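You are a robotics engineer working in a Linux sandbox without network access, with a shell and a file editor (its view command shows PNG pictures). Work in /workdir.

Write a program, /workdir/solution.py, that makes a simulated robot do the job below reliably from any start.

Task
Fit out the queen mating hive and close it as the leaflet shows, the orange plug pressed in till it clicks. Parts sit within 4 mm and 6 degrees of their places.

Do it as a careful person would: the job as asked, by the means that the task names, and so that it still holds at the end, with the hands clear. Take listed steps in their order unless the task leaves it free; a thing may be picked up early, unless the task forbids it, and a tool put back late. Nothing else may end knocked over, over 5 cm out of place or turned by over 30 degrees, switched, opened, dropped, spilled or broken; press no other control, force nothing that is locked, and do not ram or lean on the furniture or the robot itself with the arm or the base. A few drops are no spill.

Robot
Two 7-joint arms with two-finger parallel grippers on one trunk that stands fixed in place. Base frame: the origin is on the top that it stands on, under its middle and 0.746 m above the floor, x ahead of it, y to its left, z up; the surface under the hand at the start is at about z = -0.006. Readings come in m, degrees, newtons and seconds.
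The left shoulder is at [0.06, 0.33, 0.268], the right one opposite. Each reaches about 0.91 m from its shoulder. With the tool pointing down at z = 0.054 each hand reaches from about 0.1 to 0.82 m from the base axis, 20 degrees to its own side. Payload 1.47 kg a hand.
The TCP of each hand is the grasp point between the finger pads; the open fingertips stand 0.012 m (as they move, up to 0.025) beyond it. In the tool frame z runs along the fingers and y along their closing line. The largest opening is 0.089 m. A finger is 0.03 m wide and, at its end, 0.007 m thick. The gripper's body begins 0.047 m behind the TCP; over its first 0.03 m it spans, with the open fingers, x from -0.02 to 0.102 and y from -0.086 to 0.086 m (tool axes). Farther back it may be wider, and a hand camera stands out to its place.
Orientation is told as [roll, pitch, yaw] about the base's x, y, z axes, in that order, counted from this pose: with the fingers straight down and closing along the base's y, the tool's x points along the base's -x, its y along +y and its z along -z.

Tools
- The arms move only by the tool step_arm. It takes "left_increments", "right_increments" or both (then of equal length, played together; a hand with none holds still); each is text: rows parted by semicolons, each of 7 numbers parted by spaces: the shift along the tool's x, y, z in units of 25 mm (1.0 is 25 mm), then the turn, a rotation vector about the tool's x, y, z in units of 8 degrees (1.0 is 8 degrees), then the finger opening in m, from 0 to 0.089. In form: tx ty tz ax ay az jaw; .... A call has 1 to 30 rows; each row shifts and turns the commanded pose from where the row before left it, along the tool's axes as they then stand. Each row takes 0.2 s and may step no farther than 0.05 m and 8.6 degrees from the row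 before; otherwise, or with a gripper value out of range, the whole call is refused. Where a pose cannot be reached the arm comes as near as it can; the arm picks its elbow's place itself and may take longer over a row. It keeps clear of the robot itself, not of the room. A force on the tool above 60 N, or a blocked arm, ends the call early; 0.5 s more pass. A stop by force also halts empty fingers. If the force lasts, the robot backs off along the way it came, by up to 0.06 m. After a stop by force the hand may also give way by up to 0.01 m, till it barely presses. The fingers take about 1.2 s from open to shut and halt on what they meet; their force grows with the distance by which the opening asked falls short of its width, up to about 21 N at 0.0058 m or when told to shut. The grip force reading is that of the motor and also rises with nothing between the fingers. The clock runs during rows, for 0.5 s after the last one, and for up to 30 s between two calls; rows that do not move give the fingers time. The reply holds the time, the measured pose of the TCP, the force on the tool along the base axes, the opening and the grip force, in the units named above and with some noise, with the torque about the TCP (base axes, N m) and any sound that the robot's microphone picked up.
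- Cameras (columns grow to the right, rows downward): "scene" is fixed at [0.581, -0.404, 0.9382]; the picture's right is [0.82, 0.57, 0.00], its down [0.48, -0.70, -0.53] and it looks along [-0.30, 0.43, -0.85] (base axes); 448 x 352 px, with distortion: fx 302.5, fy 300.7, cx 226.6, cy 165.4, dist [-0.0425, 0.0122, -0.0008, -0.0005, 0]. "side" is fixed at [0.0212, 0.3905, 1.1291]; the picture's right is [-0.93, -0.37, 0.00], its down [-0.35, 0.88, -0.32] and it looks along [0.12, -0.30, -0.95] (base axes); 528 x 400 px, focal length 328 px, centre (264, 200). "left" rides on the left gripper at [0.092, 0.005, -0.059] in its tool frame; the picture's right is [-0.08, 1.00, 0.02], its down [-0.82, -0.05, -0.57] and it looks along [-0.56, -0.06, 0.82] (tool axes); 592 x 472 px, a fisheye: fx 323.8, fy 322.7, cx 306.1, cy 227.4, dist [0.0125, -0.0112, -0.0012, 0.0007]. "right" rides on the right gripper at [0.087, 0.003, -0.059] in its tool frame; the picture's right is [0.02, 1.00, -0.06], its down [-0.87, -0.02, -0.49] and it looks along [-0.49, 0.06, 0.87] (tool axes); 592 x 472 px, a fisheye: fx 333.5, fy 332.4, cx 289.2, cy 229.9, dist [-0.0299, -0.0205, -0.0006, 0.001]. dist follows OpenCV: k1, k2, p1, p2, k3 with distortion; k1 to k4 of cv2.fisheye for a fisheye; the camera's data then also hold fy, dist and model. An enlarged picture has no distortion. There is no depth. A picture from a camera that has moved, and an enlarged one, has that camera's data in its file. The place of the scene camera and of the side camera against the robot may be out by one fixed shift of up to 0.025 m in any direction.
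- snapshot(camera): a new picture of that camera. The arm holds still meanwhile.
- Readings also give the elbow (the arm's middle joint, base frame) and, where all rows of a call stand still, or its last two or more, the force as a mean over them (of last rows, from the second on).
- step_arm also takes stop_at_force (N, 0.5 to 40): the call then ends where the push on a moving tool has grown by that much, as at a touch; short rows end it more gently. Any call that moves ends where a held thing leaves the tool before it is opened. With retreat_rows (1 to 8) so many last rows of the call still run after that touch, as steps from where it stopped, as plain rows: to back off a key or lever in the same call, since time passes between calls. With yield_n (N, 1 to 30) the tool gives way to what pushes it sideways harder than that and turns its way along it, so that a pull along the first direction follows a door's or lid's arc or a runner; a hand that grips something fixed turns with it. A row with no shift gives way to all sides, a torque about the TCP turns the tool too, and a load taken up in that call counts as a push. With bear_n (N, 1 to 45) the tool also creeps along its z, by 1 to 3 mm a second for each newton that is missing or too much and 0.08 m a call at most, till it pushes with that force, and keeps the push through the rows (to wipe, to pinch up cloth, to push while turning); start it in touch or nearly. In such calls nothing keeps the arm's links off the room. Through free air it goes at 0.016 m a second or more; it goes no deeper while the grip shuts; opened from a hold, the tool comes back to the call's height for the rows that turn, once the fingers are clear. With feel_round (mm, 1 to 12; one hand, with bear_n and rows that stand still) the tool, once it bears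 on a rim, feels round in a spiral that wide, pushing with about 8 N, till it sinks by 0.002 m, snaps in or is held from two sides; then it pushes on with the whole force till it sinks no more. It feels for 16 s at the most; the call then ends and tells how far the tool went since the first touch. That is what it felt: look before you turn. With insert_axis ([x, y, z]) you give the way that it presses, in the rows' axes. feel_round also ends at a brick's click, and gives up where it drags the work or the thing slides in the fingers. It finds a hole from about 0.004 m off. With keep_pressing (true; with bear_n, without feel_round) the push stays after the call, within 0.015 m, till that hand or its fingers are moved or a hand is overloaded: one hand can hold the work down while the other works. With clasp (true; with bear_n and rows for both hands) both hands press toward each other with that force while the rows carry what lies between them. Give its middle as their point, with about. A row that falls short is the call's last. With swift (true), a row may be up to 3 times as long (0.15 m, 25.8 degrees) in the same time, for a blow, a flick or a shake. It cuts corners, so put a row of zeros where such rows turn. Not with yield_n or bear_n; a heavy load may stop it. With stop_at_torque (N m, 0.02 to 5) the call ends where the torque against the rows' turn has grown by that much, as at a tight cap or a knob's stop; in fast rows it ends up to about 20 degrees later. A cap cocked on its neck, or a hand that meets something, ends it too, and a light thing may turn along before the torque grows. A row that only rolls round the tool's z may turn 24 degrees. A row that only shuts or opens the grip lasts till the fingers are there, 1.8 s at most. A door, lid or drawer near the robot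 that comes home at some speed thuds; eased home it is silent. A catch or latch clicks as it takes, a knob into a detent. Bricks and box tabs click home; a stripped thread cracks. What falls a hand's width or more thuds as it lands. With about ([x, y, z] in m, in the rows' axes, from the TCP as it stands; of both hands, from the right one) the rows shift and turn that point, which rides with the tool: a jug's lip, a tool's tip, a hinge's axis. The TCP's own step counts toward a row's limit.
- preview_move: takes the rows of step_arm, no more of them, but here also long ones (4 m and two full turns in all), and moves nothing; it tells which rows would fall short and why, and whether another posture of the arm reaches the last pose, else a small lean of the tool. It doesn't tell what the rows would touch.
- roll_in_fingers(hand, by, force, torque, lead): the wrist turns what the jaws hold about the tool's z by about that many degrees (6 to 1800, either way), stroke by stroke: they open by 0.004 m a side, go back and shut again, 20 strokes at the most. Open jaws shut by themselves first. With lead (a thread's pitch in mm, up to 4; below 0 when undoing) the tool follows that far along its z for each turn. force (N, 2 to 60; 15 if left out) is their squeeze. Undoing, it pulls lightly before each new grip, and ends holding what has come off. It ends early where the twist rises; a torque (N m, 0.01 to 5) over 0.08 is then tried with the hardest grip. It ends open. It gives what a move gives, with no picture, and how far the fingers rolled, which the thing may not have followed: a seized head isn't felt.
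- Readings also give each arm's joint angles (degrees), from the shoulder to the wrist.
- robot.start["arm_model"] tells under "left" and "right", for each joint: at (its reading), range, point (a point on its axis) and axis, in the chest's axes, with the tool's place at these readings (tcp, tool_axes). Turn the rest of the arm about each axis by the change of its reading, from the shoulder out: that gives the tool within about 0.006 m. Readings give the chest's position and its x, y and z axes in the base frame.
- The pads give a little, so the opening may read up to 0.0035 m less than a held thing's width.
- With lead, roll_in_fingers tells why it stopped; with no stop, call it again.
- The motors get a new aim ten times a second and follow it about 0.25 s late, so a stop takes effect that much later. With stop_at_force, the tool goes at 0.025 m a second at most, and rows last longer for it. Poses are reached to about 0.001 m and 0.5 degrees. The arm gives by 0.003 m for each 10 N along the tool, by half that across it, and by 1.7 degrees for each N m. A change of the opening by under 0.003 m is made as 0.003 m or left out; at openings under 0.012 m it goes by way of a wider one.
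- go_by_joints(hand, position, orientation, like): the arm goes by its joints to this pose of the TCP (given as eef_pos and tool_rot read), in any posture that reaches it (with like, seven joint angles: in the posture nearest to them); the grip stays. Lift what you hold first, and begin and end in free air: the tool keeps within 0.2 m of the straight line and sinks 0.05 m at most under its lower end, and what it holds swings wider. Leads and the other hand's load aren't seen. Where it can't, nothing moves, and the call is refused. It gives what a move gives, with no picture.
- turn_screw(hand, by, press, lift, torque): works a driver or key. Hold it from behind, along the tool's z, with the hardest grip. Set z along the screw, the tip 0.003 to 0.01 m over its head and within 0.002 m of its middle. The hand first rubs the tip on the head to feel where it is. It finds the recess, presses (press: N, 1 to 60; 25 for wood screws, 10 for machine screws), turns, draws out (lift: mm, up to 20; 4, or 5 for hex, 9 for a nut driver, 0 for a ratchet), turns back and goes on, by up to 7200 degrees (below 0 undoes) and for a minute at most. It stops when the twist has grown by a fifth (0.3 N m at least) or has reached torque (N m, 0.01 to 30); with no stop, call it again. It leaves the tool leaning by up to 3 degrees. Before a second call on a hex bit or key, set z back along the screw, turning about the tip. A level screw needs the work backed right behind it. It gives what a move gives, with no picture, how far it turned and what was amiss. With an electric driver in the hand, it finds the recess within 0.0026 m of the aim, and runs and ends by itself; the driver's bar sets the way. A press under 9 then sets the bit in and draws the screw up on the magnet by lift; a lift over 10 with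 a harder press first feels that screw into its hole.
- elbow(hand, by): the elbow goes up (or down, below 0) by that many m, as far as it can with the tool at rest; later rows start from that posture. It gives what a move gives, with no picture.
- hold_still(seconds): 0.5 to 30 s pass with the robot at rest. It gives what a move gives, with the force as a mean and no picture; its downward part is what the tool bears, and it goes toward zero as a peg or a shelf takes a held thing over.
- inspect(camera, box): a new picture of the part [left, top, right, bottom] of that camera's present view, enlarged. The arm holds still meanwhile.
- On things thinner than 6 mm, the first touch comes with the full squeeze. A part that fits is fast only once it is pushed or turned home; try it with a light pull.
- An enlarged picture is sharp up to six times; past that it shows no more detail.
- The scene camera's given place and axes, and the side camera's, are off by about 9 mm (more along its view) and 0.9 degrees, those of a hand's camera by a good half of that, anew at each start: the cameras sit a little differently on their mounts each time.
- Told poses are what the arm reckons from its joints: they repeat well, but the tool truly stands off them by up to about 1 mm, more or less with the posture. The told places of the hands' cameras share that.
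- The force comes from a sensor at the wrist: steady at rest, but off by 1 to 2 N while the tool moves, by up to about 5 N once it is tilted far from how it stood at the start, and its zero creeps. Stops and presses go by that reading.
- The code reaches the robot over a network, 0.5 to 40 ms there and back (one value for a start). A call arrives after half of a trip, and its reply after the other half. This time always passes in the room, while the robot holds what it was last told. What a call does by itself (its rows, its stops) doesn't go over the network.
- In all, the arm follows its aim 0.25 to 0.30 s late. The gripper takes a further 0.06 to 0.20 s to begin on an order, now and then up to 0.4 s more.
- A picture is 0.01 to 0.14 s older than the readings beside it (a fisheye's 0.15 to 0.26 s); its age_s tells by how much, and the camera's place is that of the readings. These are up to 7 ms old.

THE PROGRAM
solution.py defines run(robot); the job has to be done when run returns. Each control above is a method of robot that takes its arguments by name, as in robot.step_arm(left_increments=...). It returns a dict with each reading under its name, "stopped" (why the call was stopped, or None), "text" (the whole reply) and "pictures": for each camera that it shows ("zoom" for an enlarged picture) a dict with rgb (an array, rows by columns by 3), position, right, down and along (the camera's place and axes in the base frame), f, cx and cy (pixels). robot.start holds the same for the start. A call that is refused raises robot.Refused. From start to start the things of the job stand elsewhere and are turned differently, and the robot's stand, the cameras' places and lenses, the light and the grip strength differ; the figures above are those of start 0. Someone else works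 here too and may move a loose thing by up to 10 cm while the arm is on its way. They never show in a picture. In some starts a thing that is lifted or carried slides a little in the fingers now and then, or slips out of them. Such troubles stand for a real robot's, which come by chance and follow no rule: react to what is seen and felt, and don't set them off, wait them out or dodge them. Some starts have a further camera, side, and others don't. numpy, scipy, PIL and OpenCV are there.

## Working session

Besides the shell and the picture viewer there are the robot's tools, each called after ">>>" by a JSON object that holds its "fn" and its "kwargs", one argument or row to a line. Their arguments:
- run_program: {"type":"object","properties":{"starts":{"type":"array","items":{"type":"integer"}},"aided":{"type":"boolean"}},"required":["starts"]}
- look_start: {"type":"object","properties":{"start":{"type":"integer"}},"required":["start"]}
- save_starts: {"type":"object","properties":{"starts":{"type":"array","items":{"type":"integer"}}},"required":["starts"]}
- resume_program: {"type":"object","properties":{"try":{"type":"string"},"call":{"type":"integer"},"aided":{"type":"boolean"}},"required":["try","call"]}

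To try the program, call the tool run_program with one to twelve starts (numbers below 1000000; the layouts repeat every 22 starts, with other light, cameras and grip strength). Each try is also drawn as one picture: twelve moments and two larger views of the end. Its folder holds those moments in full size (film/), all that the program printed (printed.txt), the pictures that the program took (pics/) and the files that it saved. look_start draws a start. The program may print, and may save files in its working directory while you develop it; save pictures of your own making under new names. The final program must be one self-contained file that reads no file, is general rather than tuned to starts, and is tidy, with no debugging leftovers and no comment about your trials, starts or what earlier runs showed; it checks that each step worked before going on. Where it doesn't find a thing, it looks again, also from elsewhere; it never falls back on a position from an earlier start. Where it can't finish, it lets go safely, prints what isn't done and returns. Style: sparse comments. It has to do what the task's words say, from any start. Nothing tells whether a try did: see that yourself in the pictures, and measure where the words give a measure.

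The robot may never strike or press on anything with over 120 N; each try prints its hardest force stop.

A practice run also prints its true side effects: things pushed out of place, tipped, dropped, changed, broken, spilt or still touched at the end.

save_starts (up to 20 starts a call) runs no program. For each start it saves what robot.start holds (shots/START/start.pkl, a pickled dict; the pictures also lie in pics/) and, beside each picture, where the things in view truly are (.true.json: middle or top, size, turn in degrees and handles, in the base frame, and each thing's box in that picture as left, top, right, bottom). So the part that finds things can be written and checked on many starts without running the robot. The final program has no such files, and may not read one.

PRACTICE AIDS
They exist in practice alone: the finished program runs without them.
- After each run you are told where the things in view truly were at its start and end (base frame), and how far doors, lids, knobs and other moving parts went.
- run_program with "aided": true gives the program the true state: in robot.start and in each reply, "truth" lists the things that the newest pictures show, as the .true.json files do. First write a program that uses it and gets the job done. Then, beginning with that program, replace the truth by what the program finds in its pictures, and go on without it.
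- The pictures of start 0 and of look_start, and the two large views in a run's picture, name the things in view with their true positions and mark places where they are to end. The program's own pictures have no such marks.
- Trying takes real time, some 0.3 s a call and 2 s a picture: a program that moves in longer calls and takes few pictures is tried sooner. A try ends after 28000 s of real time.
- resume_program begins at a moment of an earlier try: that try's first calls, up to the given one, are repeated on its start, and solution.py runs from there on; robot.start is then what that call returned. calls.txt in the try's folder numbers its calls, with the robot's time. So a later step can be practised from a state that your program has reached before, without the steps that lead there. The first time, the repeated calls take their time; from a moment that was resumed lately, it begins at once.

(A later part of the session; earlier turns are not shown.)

```bash
cd /workdir && cat src/c2_find.py src/d_arm.py
```

```text
# ---------------------------------------------------------------- finding things

TABLE_AREA = (-0.06, -0.8), (0.8, 0.8)
ARM_SCATTER = np.diag([0.3, 0.3, 0.3, 0.08, 0.08, 0.08]) ** 2


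def nudged(thing, frame, change):
    """The thing shifted (mm) and turned (degrees) in the frame's axes, and stretched (percent) along its own."""
    pose = frame @ shift(*change[:3] * MM) @ turn(*change[3:6]) @ inv(frame) @ thing.pose
    return Thing(thing.name, thing.shape, pose, thing.scale * (1 + change[6:] / 100))


def evidence(thing, frame, views, others, reach):
    """Per edge point: how a nudge moves it, the size of a pixel, and the offsets and strengths of nearby edges."""
    found = [edges for edges in (view.edges_near(thing, others, reach * MM) for view in views) if edges]
    if not found:
        return None
    points, normals, size = (np.concatenate([edges[i] for edges in found]) for i in range(3))
    most = max(edges[3].shape[1] for edges in found)
    offsets, strength = (np.vstack([np.pad(edges[i], ((0, 0), (0, most - edges[i].shape[1]))) for edges in found])
                         for i in (3, 4))
    push = normals @ frame[:3, :3]
    moves = np.hstack([push, np.radians(np.cross(carry(inv(frame), points) / MM, push)),
                       thing.local(points) * (normals @ thing.pose[:3, :3]) / 100])
    return moves, size / MM, offsets / MM, strength


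def best_nudge(moves, size, offsets, strength, spread, reach):
    """A random search for the nudge that lays most points on edges."""
    random = np.random.default_rng(0)
    some = random.permutation(len(moves))[:400]
    slack = np.maximum(size[some], reach / 12)
    step = np.median(slack) / 2
    grid = np.arange(-reach, reach + step, step)
    table = (strength[some, :, None] * np.exp(-0.5 * ((offsets[some, :, None] - grid) / slack[:, None, None]) ** 2))
    table = table.max(1)
    trials = np.vstack([0 * spread, random.uniform(-1, 1, (1000, 9)) * spread])
    for _ in range(7):
        cells = np.clip(np.rint((trials @ moves[some].T + reach) / step).astype(int), 0, len(grid) - 1)
        best = trials[np.argsort(-table[np.arange(len(some)), cells].sum(1))[:20]]
        noise = random.normal(size=(400, 9)) * random.choice([0, 0.1, 0.1, 0.4], (400, 9))
        trials = np.vstack([best, np.clip(np.repeat(best, 20, 0) + noise * spread, -spread, spread)])
    return best[0]


def support(moves, match, weight):
    """How well the edges bear the thing out, on the whole and on its weakest side: 0 to 1."""
    weight = weight / weight.sum()
    moves = moves / (np.sqrt(weight @ moves ** 2) + 1e-6)
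    mean, floor = weight @ match, 0.1 * np.eye(9)
    weakest = linalg.eigvalsh(moves.T * weight * match @ moves + mean * floor, moves.T * weight @ moves + floor)[0]
    return (mean + weakest) / 2 * len(match) / (len(match) + 15)


def fit(thing, views, spread, others=(), frame=None):
    """Lays the thing on its edges in the views; spread is the largest nudge that it may need."""
    frame = shift(*thing.middle) if frame is None else frame
    spread = np.pad(spread, (0, 9 - len(spread))) + 1e-4
    radius = norm(thing.outline() - frame[:3, 3]).mean() / MM
    reach = spread[:3].max() + radius * (np.radians(spread[3:6].max()) + spread[6:].max() / 200)
    total = np.zeros(9)
    for stage in range(3):
        found = evidence(thing, frame, views, others, reach)
        if found is None:
            return thing.put(thing.pose)
        moves, size, offsets, strength = found
        change = best_nudge(*found, spread, reach) if stage == 0 else np.zeros(9)
        noise = np.hypot(0.6 * size, 0.3)
        for slack in np.linspace(reach / 12, 0, 6):
            misses = offsets - (moves @ change)[:, None]
            match = strength * np.exp(-0.5 * (misses / np.hypot(noise, slack)[:, None]) ** 2)
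            miss, match = np.take_along_axis(misses, match.argmax(1)[:, None], 1)[:, 0], match.max(1)
            weighted = moves.T * match / (10 * (noise ** 2 + slack ** 2))
            sureness = weighted @ moves + np.diag(4 / spread ** 2)
            change = change + np.linalg.solve(sureness, weighted @ miss - 4 * (total + change) / spread ** 2)
        thing, frame, total = nudged(thing, frame, change), frame @ shift(*change[:3] * MM), total + change
        reach = min(reach, 4)
    thing.score, thing.sureness = support(moves, match, 1 / size) * orangeness(views, thing), sureness
    return thing


class Plan:
    """The views laid on level planes and merged, over a patch of the table."""

    def __init__(self, views, low, high, cell):
        if len(views) < 2:
            raise Failed("the cameras do not get a view of the place")
        self.views, self.cell, self.levels = views, cell, {}
        self.grid = np.stack(np.meshgrid(*(np.arange(a, b, cell) for a, b in zip(low[:2], high[:2])), [0]), -1)[:, :, 0]

    def slopes(self, height):
        """For each view: its tone's slopes along y and x on the plane at this height, and how well it sees them."""
        points = self.grid + height * UP
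        for view in self.views:
            pixels, steep = view.pixels(points), unit(view.eye - points)[..., 2]
            blur = 0.5 * self.cell * view.lens["f"] / max(view.eye[2] - height, 0.1)
            tone = cv2.remap(cv2.GaussianBlur(view.tone, (0, 0), blur), pixels, None, cv2.INTER_LINEAR)
            yield (np.gradient(tone, axis=(0, 1)) / (tone.mean(2, keepdims=True) + 30),
                   (view.shows(points, pixels) * steep ** 4)[..., None])

    def edges(self, height):
        """The edges at this height, each as the cosine and sine of twice its direction."""
        level, total, weights = round(height / self.cell), 0, 0.1
        if level not in self.levels:
            for (dy, dx), weight in self.slopes(level * self.cell):
                double = np.stack([(dy ** 2 - dx ** 2).sum(2), -2 * (dx * dy).sum(2)], -1)
                total, weights = total + weight * double / (norm(double)[..., None] + 0.05 ** 2), weights + weight
            self.levels[level] = (total / weights).astype(np.float32)
        return self.levels[level]

    def cloud(self, heights):
        """Points on edges in space: where the views agree, and better than close by."""
        agreement = []
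        for height in heights:
            seen = [(np.dstack(slopes), weight > 0) for slopes, weight in self.slopes(height)]
            seen = np.array([shows * slopes / (norm(slopes)[..., None] + 0.03) for slopes, shows in seen])
            agreement.append((norm(seen.sum(0)) ** 2 - (norm(seen) ** 2).sum(0)) / len(seen) / (len(seen) - 1))
        agreement = ndimage.gaussian_filter(np.array(agreement), (0, 1, 1))
        ridges = (agreement > 0.2) & (agreement > 0.93 * ndimage.maximum_filter(agreement, (9, 3, 3)))
        return (self.grid + heights[:, None, None, None] * UP)[ridges & (agreement == agreement.max(0))]

    def guesses(self, thing, turns):
        """Poses of the thing, slid and turned to where its top edges match, the best first."""
        points, along = thing.edges(thing.middle + [0.001, 0.002, 30])
        points, along = points - thing.middle * [1, 1, 0], along[:, 0] + 1j * along[:, 1]
        layers, left = [], np.abs(along) > 0.9
        while len(layers) < 3 and left.sum() > 0.08 * len(points):
            near = np.abs(points[:, 2] - points[left, 2][::5, None]) < 2 * self.cell
            layers.append(near[(near & left).sum(1).argmax()] & left)
            left = left & ~layers[-1]
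        half = int(norm(points[:, :2]).max() / self.cell) + 2
        angles = np.arange(*turns, min(15, 110 / half))
        best, best_angle = np.zeros((2, *self.grid.shape[:2]), np.float32)
        for angle in angles:
            spots = np.rint(carry(turn(z=angle), points) / self.cell).astype(int) + half
            double, response = (along * np.exp(1j * np.radians(angle))) ** 2, 0
            for layer in layers:
                mask = np.zeros((2 * half + 1, 2 * half + 1, 2), np.float32)
                mask[spots[layer, 1], spots[layer, 0]] = np.column_stack([double.real, double.imag])[layer]
                edges = np.pad(self.edges(np.median(points[layer, 2])), ((half, half), (half, half), (0, 0)))
                response = response + cv2.matchTemplate(edges, mask, cv2.TM_CCORR)
            best_angle[response > best], best = angle, np.maximum(best, response)
        peaks = np.argwhere((best == ndimage.maximum_filter(best, 7)) & (best > 0))
        for row, column in sorted(peaks, key=lambda peak: -best[tuple(peak)])[:300]:
            yield shift(*self.grid[row, column]) @ turn(z=best_angle[row, column]) @ shift(*-thing.middle[:2]) @ thing.pose


def overlap(one, other, depth):
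    """Whether two things would be in the same place."""
    return any(a.distance(b.world(b.shape.creases[::4, :3])).min() < -depth or a.distance(b.middle) < 0
               for a, b in ((one, other), (other, one)))


def search(plan, thing, others, spread=(5, 5, 0, 0, 0, 5), turns=(-90, 90), count=6, allowed=None, looks=None):
    """Fitted guesses, the best first; by default only such as are clear of the other things."""
    def clear(guess):
        return not any(overlap(guess, other, 2 * plan.cell) for other in others)

    found, poses = [], plan.guesses(Thing(thing.name, looks or thing.shape, thing.pose, thing.scale), turns)
    for guess in itertools.islice(filter(allowed or clear, map(thing.put, poses)), count):
        views = sorted((view for view in plan.views if view.shows(guess.middle, view.pixels(guess.middle))),
                       key=lambda view: norm(view.eye - guess.middle))
        found.append(fit(guess, views[:4], spread, others))
    return sorted(found, key=lambda thing: -thing.score)


def tumbled(thing, cloud, views):
    """Guesses how the thing lies, the best first: one of its edges is laid along the cloud, then it is jiggled."""
    def axes_round(lines):
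        lines = lines * random.choice([-1, 1], (len(lines), 1))
        side = unit(np.cross(lines, random.normal(size=lines.shape)))
        return np.stack([lines, side, np.cross(lines, side)], 1)

    def scores(turns, middles, some):
        return np.concatenate([
            sum(view.match(grain, points[some] @ turns[i:i + 500] + middles[i:i + 500], along[some] @ turns[i:i + 500])
                for view, grain in zip(views, grains)).mean(1) for i in range(0, len(turns), 500)])

    if len(cloud) < 20:
        return []
    random = np.random.default_rng(0)
    edges = np.unique(np.vstack([thing.shape.edges(eye) for eye in 999 * np.eye(3)[:2]]), axis=0)
    points, along = (edges[:, :3] - thing.local(thing.middle)) * thing.scale * MM, edges[:, 3:]
    around = cloud[spatial.KDTree(cloud).query(cloud, 7)[1]]
    lines = np.linalg.svd(around - around.mean(1, keepdims=True))[2][:, 0]
    i, j = random.integers([[len(cloud)], [len(edges)]], size=(2, 200000))
    turns = axes_round(along[j]).transpose(0, 2, 1) @ axes_round(lines[i])
    middles, tries = cloud[i, None] - points[j, None] @ turns, 1
    for blur, kept in zip(np.linspace(4, 1, 12), np.geomspace(1000, 60, 12).astype(int)):
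        grains = [view.grain(blur) for view in views]
        jiggle = random.normal(size=(len(turns), tries, 6)) * np.linspace(0, blur, tries)[:, None]
        turns = np.repeat(turns, tries, 0) @ Rotation.from_rotvec(0.025 * jiggle[..., :3].reshape(-1, 3)).as_matrix()
        middles = np.repeat(middles, tries, 0) + MM * jiggle[..., 3:].reshape(-1, 1, 3)
        score = scores(turns, middles, random.permutation(len(edges))[:30 + 8 * tries]).reshape(-1, tries)
        best = (np.arange(len(score)) * tries + score.argmax(1))[np.argsort(-score.max(1))]
        kinds = np.rint(np.hstack([middles[best, 0] / 0.02, turns[best, 2], np.abs(turns[best, 0])]))
        best = best[np.sort(np.unique(kinds, axis=0, return_index=True)[1])[:kept]]
        turns, middles, tries = turns[best], middles[best], 12
    return [thing.put(shift(*middle[0]) @ linalg.block_diag(axes.T, 1) @ inv(thing.at(z=thing.shape.height / 2)) @ thing.pose)
            for axes, middle in zip(turns, middles)]


def colour(views, points):
    """The mean shares of red, green and blue at these points."""
    seen = [np.ones((1, 3))]
    for view in views:
        pixels = view.pixels(points)
        seen.append(cv2.remap(view.lens["rgb"], pixels[None], None, cv2.INTER_LINEAR)[0][view.shows(points, pixels)])
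    return np.vstack(seen).sum(0) / np.vstack(seen).sum()


def orangeness(views, thing):
    """How much more the edges count for a plug whose head shows the right colour."""
    head = list(itertools.product((-5, 5), (-5, 5), (33, 40)))
    return 0.5 + 4 * colour(views, thing.world(head)) @ [1, -1, 0] if thing.shape is PLUG else 1


def find_box(views):
    plan = Plan(views, *TABLE_AREA, 0.005)
    found = [box for scale in (0.96, 1.01, 1.06)
             for box in search(plan, Thing("box", BOX, shift(z=-0.005), scale), [], (8, 8, 8, 0, 0, 4, 3, 3), count=3)]
    rim = [(x, y, 124) for x in np.linspace(-115, 115, 20) for y in (-70.5, 70.5)]
    box = max(found, key=lambda box: box.score + colour(views, box.world(rim)) @ [-1, 0, 1])
    return Thing("box", BOX, box.pose, box.scale[:2].mean())


def calibrate(box, views):
    """Finds the box's place and size, and how the cameras truly sit, so that all views of it agree."""
    cameras = list(dict.fromkeys(view.camera for view in views))
    for spread in ((25, 25, 35, 1.5, 1.5, 3), (10, 10, 14, 1.5, 1.5, 2), (3, 3, 4, 1, 1, 1)):
        ways = [[fit(way, [view], spread, frame=way.at(z=110)) for view in views]
                for way in (box, box.put(box.pose @ turn(z=180)))]
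        way = int(np.argmax([sum(seen.score for seen in way) for way in ways]))
        start, scale = box.pose @ turn(z=180 * way), box.scale[0]
        sightings = [(view, inv(view.pose) @ seen.at(z=110),
                      np.linalg.inv(np.linalg.cholesky(np.linalg.inv(seen.sureness)[:6, :6] + ARM_SCATTER)))
                     for view, seen in zip(views, ways[way]) if seen.score > 0.3]

        def settle(values):
            for camera, change in zip(cameras, values[5:].reshape(-1, 6)):
                camera.pose = shift(*change[:3] * 6 * MM) @ turn(*change[3:] * 0.7)
            return Thing("box", BOX, start @ shift(*values[:3] * MM) @ turn(z=values[3]), scale + values[4] / 100)

        def misses(values):
            trial, found = settle(values), [values[5:]]
            for view, seen, weight in sightings:
                miss = inv(view.pose @ shift(*seen[:3, 3] * (trial.scale / scale - 1)) @ seen) @ trial.at(z=110)
                found.append(weight @ [*miss[:3, 3] / MM, *rotvec(miss)])
            return np.concatenate(found)

        solved = optimize.least_squares(misses, np.zeros(5 + 6 * len(cameras)), loss="soft_l1", f_scale=2)
        box = settle(solved.x)
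    return box
# ---------------------------------------------------------------- arms

UPPER_ARM = np.array([0.0525, 0.0, 0.293])
FOREARM = np.array([-0.0775, 0.0, 0.3425])
HAND = np.array([-0.076, 0.0, 0.2469])
FLANGE = np.diag([-1.0, -1.0, 1.0])
WIDEST, OPEN, SHUT = 0.089, 0.06, 0.001
PARKED = np.array([-55.0, -15, 0, 100, 0, 95, 0])


def hinge(axis, angle):
    i, j = (axis + 1) % 3, (axis + 2) % 3
    matrix = np.zeros(np.shape(angle) + (3, 3))
    matrix[..., axis, axis] = 1
    matrix[..., i, i] = matrix[..., j, j] = np.cos(angle)
    matrix[..., j, i] = np.sin(angle)
    matrix[..., i, j] = -np.sin(angle)
    return matrix


def fingertip(gap):
    """How far the fingertips stand beyond the TCP."""
    return np.sqrt(0.055 ** 2 - (gap / 2 - 0.009) ** 2) - 0.030


def gripper_balls(pose, gap):
    """The hand as balls (x, y, z, radius)."""
    tip, half = fingertip(gap) / MM, gap / 2 / MM
    side = [(x, half + 3.5, tip - z, 3.5) for x in (-12, -4, 4, 12) for z in (3.2, 9, 15, 22, 30)]
    side += [(0, half + 7, tip - 17, 7), (0, half + 8, tip - 42, 10), (0, 36 + 0.7 * half, -44, 15),
             (0, 24, -70, 27), (0, 18, -110, 34)]
    middle = [(-34, 0, -98, 24), (89, 3, -68, 24), (55, 0, -100, 12), (0, 0, -150, 42), (0, 0, -195, 45),
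              (0, 0, -245, 48)]
    balls = np.array(side + [(x, -y, z, r) for x, y, z, r in side] + middle) * MM
    return np.column_stack([carry(pose, balls[:, :3]), balls[:, 3]])


def rod(start, end, radius, count):
    return np.column_stack([np.linspace(start, end, count), np.full(count, radius)])


def ball_gap(some, others):
    return (norm(some[:, None, :3] - others[:, :3]) - some[:, None, 3] - others[:, 3]).min()


class Arm:
    def __init__(self, robot, side, readings):
        self.robot, self.side, self.readings = robot, side, readings
        model = robot.start["arm_model"][side]
        self.shoulder = np.add(model["point"][1], robot.start["chest position"])
        self.limits = np.array(model["range"])
        self.signs = np.array([-1, 1, -1, 1, -1, 1, -1]) if side == "left" else np.ones(7)
        self.jaw = min(self.gap, WIDEST)
        self.camera = Camera(robot.start["pictures"][side], self.pose)
        self.other = self.held = self.load = self.grip = None
        self.shunned, self.trail, self.clicks = [], [], 0

    @property
    def pose(self):
        pose = shift(*self.readings[self.side + "_eef_pos"])
        pose[:3, :3] = Rotation.from_euler("xyz", self.readings[self.side + "_tool_rot"], degrees=True).as_matrix()
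        return pose @ FINGERS_DOWN

    @property
    def joints(self):
        return np.array(self.readings[self.side + "_joint angles"])

    @property
    def force(self):
        return np.array(self.readings[self.side + "_contact_force"])

    @property
    def torque(self):
        return np.array(self.readings[self.side + "_wrist_torque"])

    @property
    def gap(self):
        return self.readings[self.side + "_finger_gap"]

    @property
    def squeeze(self):
        return self.readings[self.side + "_grip_force"]

    def links(self, joints):
        q = np.radians(joints * self.signs)
        upper = hinge(2, q[0]) @ hinge(1, q[1]) @ hinge(2, q[2])
        fore = upper @ hinge(1, q[3])
        hand = fore @ hinge(2, q[4]) @ hinge(1, q[5])
        elbow = self.shoulder + upper @ UPPER_ARM
        wrist = elbow + fore @ FOREARM
        pose = shift(*wrist + hand @ HAND)
        pose[:3, :3] = hand @ hinge(2, q[6]) @ FLANGE
        return elbow, wrist - 0.23 * fore[:, 2], wrist, pose

    def postures(self, pose):
        """All joint angles that reach the pose, by a sweep of the last joint; the easiest come first."""
        q7 = np.radians(np.arange(-170, 170.1, 0.5))
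        hand = pose[:3, :3] @ FLANGE @ hinge(2, -q7)
        wrist = pose[:3, 3] - self.shoulder - hand @ HAND
        bend = (norm(wrist) ** 2 - UPPER_ARM @ UPPER_ARM - FOREARM @ FOREARM) / (2 * norm(UPPER_ARM) * norm(FOREARM))
        q7, hand, wrist, bend = (a[np.abs(bend) < 0.97] for a in (q7, hand, wrist, bend))
        q4 = np.arccos(bend) + np.arctan2(*UPPER_ARM[::2]) - np.arctan2(*FOREARM[::2])
        v, w = hinge(1, -q4) @ UPPER_ARM + FOREARM, np.einsum("nji,nj->ni", hand, wrist)
        found = []
        for wrist_way, shoulder_way in itertools.product((1, -1), repeat=2):
            with np.errstate(invalid="ignore"):
                q6 = wrist_way * np.arccos(v[:, 2] / norm(w[:, ::2])) - np.arctan2(w[:, 0], w[:, 2])
                q5 = np.arctan2(0, v[:, 0]) - np.arctan2(w[:, 1], np.cos(q6) * w[:, 0] + np.sin(q6) * w[:, 2])
                upper = shoulder_way * hand @ hinge(1, -q6) @ hinge(2, -q5) @ hinge(1, -q4)
                q2 = shoulder_way * np.arccos(shoulder_way * upper[:, 2, 2])
            q1, q3 = np.arctan2(upper[:, 1, 2], upper[:, 0, 2]), np.arctan2(upper[:, 2, 1], -upper[:, 2, 0])
            found.append(np.column_stack([q1, q2, q3, q4, q5, q6, q7]))
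        found = (np.degrees(np.vstack(found)) * self.signs + 180) % 360 - 180
        room = np.minimum(found - self.limits[:, 0], self.limits[:, 1] - found).min(1)
        found = found[room > 4]
        return found[np.argsort(self.strain(found))]

    def strain(self, joints):
        room = np.minimum(joints - self.limits[:, 0], self.limits[:, 1] - joints)
        return (joints / 60) ** 2 @ [0.02, 0, 1, 0, 0.3, 0, 0] + np.exp(-room / 8).sum(-1)

    def balls(self, joints, gap, load=None):
        """The hand with its load, and the rest of the arm."""
        elbow, crook, wrist, pose = self.links(joints)
        hand = gripper_balls(pose, gap)
        if load:
            hand = np.vstack([hand, np.pad(carry(pose, load.outline()), ((0, 0), (0, 1)))])
        return hand, np.vstack([rod(self.shoulder, elbow, 0.07, 5), rod(crook, wrist, 0.055, 5)])

    def own_room(self, joints, gap, load=None, beside=PARKED):
        """The least gap to the robot's own parts, with the other arm's joints as given."""
        hand, arm = self.balls(joints, gap, load)
        foot = rod(self.shoulder * [1, 1, 0], self.shoulder, 0.065, 8)
        rest = np.vstack([foot * [1, -1, 1, 2.3], rod(self.other.shoulder, self.other.links(beside)[0], 0.15, 4),
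                          *self.other.balls(beside, self.other.gap), rod((-0.02, 0, 0), (-0.08, 0, 0.6), 0.035, 12)])
        return min(ball_gap(np.vstack([hand, arm[-1:]]), np.vstack([foot, arm[:3]])),
                   ball_gap(np.vstack([hand, arm]), rest))

    def room(self, joints, gap, things, load=None):
        """The gap to each of the things."""
        balls = np.vstack(self.balls(joints, gap, load))
        return np.array([(thing.distance(balls[:, :3]) - balls[:, 3]).min() for thing in things])

    def posture(self, pose, gap=0.03, beside=PARKED):
        options = self.postures(pose)
        for joints in options[[i for i in (0, 8, 20, 40, 80, 160) if i < len(options)]]:
            shunned = any(np.abs(joints - other)[:6].max() < 12 for other in self.shunned)
            if not shunned and self.own_room(joints, gap, beside=beside) > 0.004:
                return joints
        return None

    def call(self, control, **arguments):
        try:
            reply = getattr(self.robot, control)(**arguments)
        except self.robot.Refused as refusal:
            raise NoWay(f"{control} was refused: {refusal}") from None
        self.readings.update(reply)
        self.clicks += bool(re.search("heard.*(snap|click)", reply["text"]))
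        if self.load and (self.gap < SHUT or "left the tool" in (reply["stopped"] or "")):
            part = self.held
            part.pose, part.host, self.held, self.load = self.pose @ self.load.pose, None, None, None
            raise Slipped(part, "slipped out of the fingers")
        return reply

    def look(self, target, radius):
        """A picture from the hand's camera, enlarged round the target where that shows more."""
        self.wait(0.5)
        point = carry(inv(self.pose @ self.camera.mount), target)
        half = max(50, np.arctan(radius / norm(point)) * self.camera.lens["f"])
        if half > 210:
            picture = self.call("snapshot", camera=self.side)["pictures"][self.side]
        else:
            middle = np.clip(project(self.camera.lens, point), half, self.camera.size - 1 - half)
            box = [int(edge) for edge in (*middle - half, *middle + half)]
            picture = self.call("inspect", camera=self.side, box=box)["pictures"]["zoom"]
        balls = [balls for arm in (self, self.other) for balls in arm.balls(arm.joints, arm.gap)]
        return View(self.camera, picture, np.vstack(balls))

    def rows(self, target, step):
        start = self.pose
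        way, rotation = target[:3, 3] - start[:3, 3], rotvec(inv(start) @ target)
        count = int(max(1, np.ceil(norm(way) / step), np.ceil(norm(rotation) / 8)))
        return [" ".join(f"{value:.5f}" for value in (*way @ between(start, target, i / count)[:3, :3] / count / 0.025,
                                                      *rotation / count / 8, self.jaw)) for i in range(count)]

    def move(self, target, step, **guard):
        rows = self.rows(target, step)
        for i in range(0, len(rows), 30):
            reply = self.call("step_arm", **{self.side + "_increments": "; ".join(rows[i:i + 30])}, **guard)
            if reply["stopped"]:
                return reply["stopped"]
        return None

    def line(self, target, step=0.04):
        if stopped := self.move(target, step):
            raise Failed(stopped)

    def feel(self, target, force, step):
        """Moves gently in a straight line; tells whether a touch ended it early."""
        return bool(self.move(target, step, stop_at_force=force))

    def rise(self, height, step):
        self.line(shift(z=height) @ self.pose, step)

    def settle(self, target):
        for _ in range(3):
            miss = inv(self.pose) @ target
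            size = max(norm(miss[:3, 3]) / MM, norm(rotvec(miss)))
            if size < 0.5:
                break
            self.line(between(self.pose, target, 1 - 0.3 / size))

    def set_jaw(self, opening):
        self.jaw = float(np.clip(opening, 0, WIDEST))
        self.line(self.pose)

    def wait(self, seconds):
        self.call("hold_still", seconds=seconds)

    def weigh(self, seconds=0.5):
        self.wait(seconds)
        return self.force

    def drawn_in(self, joints):
        """A high, folded posture that faces the same way as the given one."""
        pose = self.links(joints)[3]
        facing = heading(pose[:3, 3] - self.shoulder)
        return np.array([np.clip(facing, -165, 165) * self.signs[0], -22, 0, 105, 0, 97, joints[6]])

    def swing(self, goal):
        count = 1 + int((np.abs(goal - self.joints) / [80, 60, 60, 90, 90, 90, 400]).max())
        for joints in np.linspace(self.joints, goal, count + 1)[1:]:
            pose = self.links(joints)[3]
            angles = Rotation.from_matrix((pose @ FINGERS_DOWN)[:3, :3]).as_euler("xyz", degrees=True)
            reply = self.call("go_by_joints", hand=self.side, position=pose[:3, 3].tolist(),
                              orientation=angles.tolist(), like=joints.tolist())
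            if reply["stopped"]:
                raise Failed(reply["stopped"])

    def travel(self, goal, things):
        """Goes through free air to the goal's joint angles, by the most direct route that is clear."""
        def clearance(joints):
            return np.append(self.room(joints, self.gap, things, self.load),
                             self.own_room(joints, self.gap, self.load, self.other.joints) + 0.015)

        needed = np.minimum(np.minimum(clearance(self.joints), clearance(goal)) - 0.003, 0.025)
        for draws_in in ((0, 0), (1, 0), (0, 1), (1, 1)):
            ends = self.joints, goal
            route = [self.joints, *map(self.drawn_in, itertools.compress(ends, draws_in)), goal]
            if all((clearance(joints) > needed).all() for a, b in zip(route, route[1:])
                   for joints in np.linspace(a, b, 3 + int(np.abs(b - a).max() / 6))):
                with suppress(NoWay):
                    for joints in route[1:]:
                        self.trail.append(self.joints)
                        self.swing(joints)
                    return
        self.shunned.append(goal)
        raise NoWay(f"the {self.side} arm has no clear way")

    def park(self, things):
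        goal = np.append(PARKED[:6], np.clip(self.joints[6], -150, 150))
        if np.abs(goal - self.joints).max() > 10:
            self.travel(goal, things)
        self.trail = []

    def vantage(self, target, distance, yaw, tilt, things, beside=PARKED):
        """Joint angles that show the target to the camera, from as near to the asked side as the arm reaches."""
        facing = heading(target - self.shoulder)
        aim = carry(self.camera.mount, unit(np.array([0, -0.2, 1])) * distance)
        for outward, swing in itertools.product((0, 15, -15, 30, 45), (0, -25, 25, -50, 50)):
            pose = (shift(*target) @ turn(z=facing) @ turn(y=-outward) @ turn(z=yaw + swing) @ turn(y=tilt)
                    @ FINGERS_DOWN @ shift(*-aim))
            joints = self.posture(pose, self.gap, beside)
            if (joints is not None and self.strain(joints) < 2
                    and self.own_room(joints, self.gap, self.load, beside) > 0.02
                    and self.room(joints, self.gap, things, self.load).min() > 0.03):
                return joints
        return None
```

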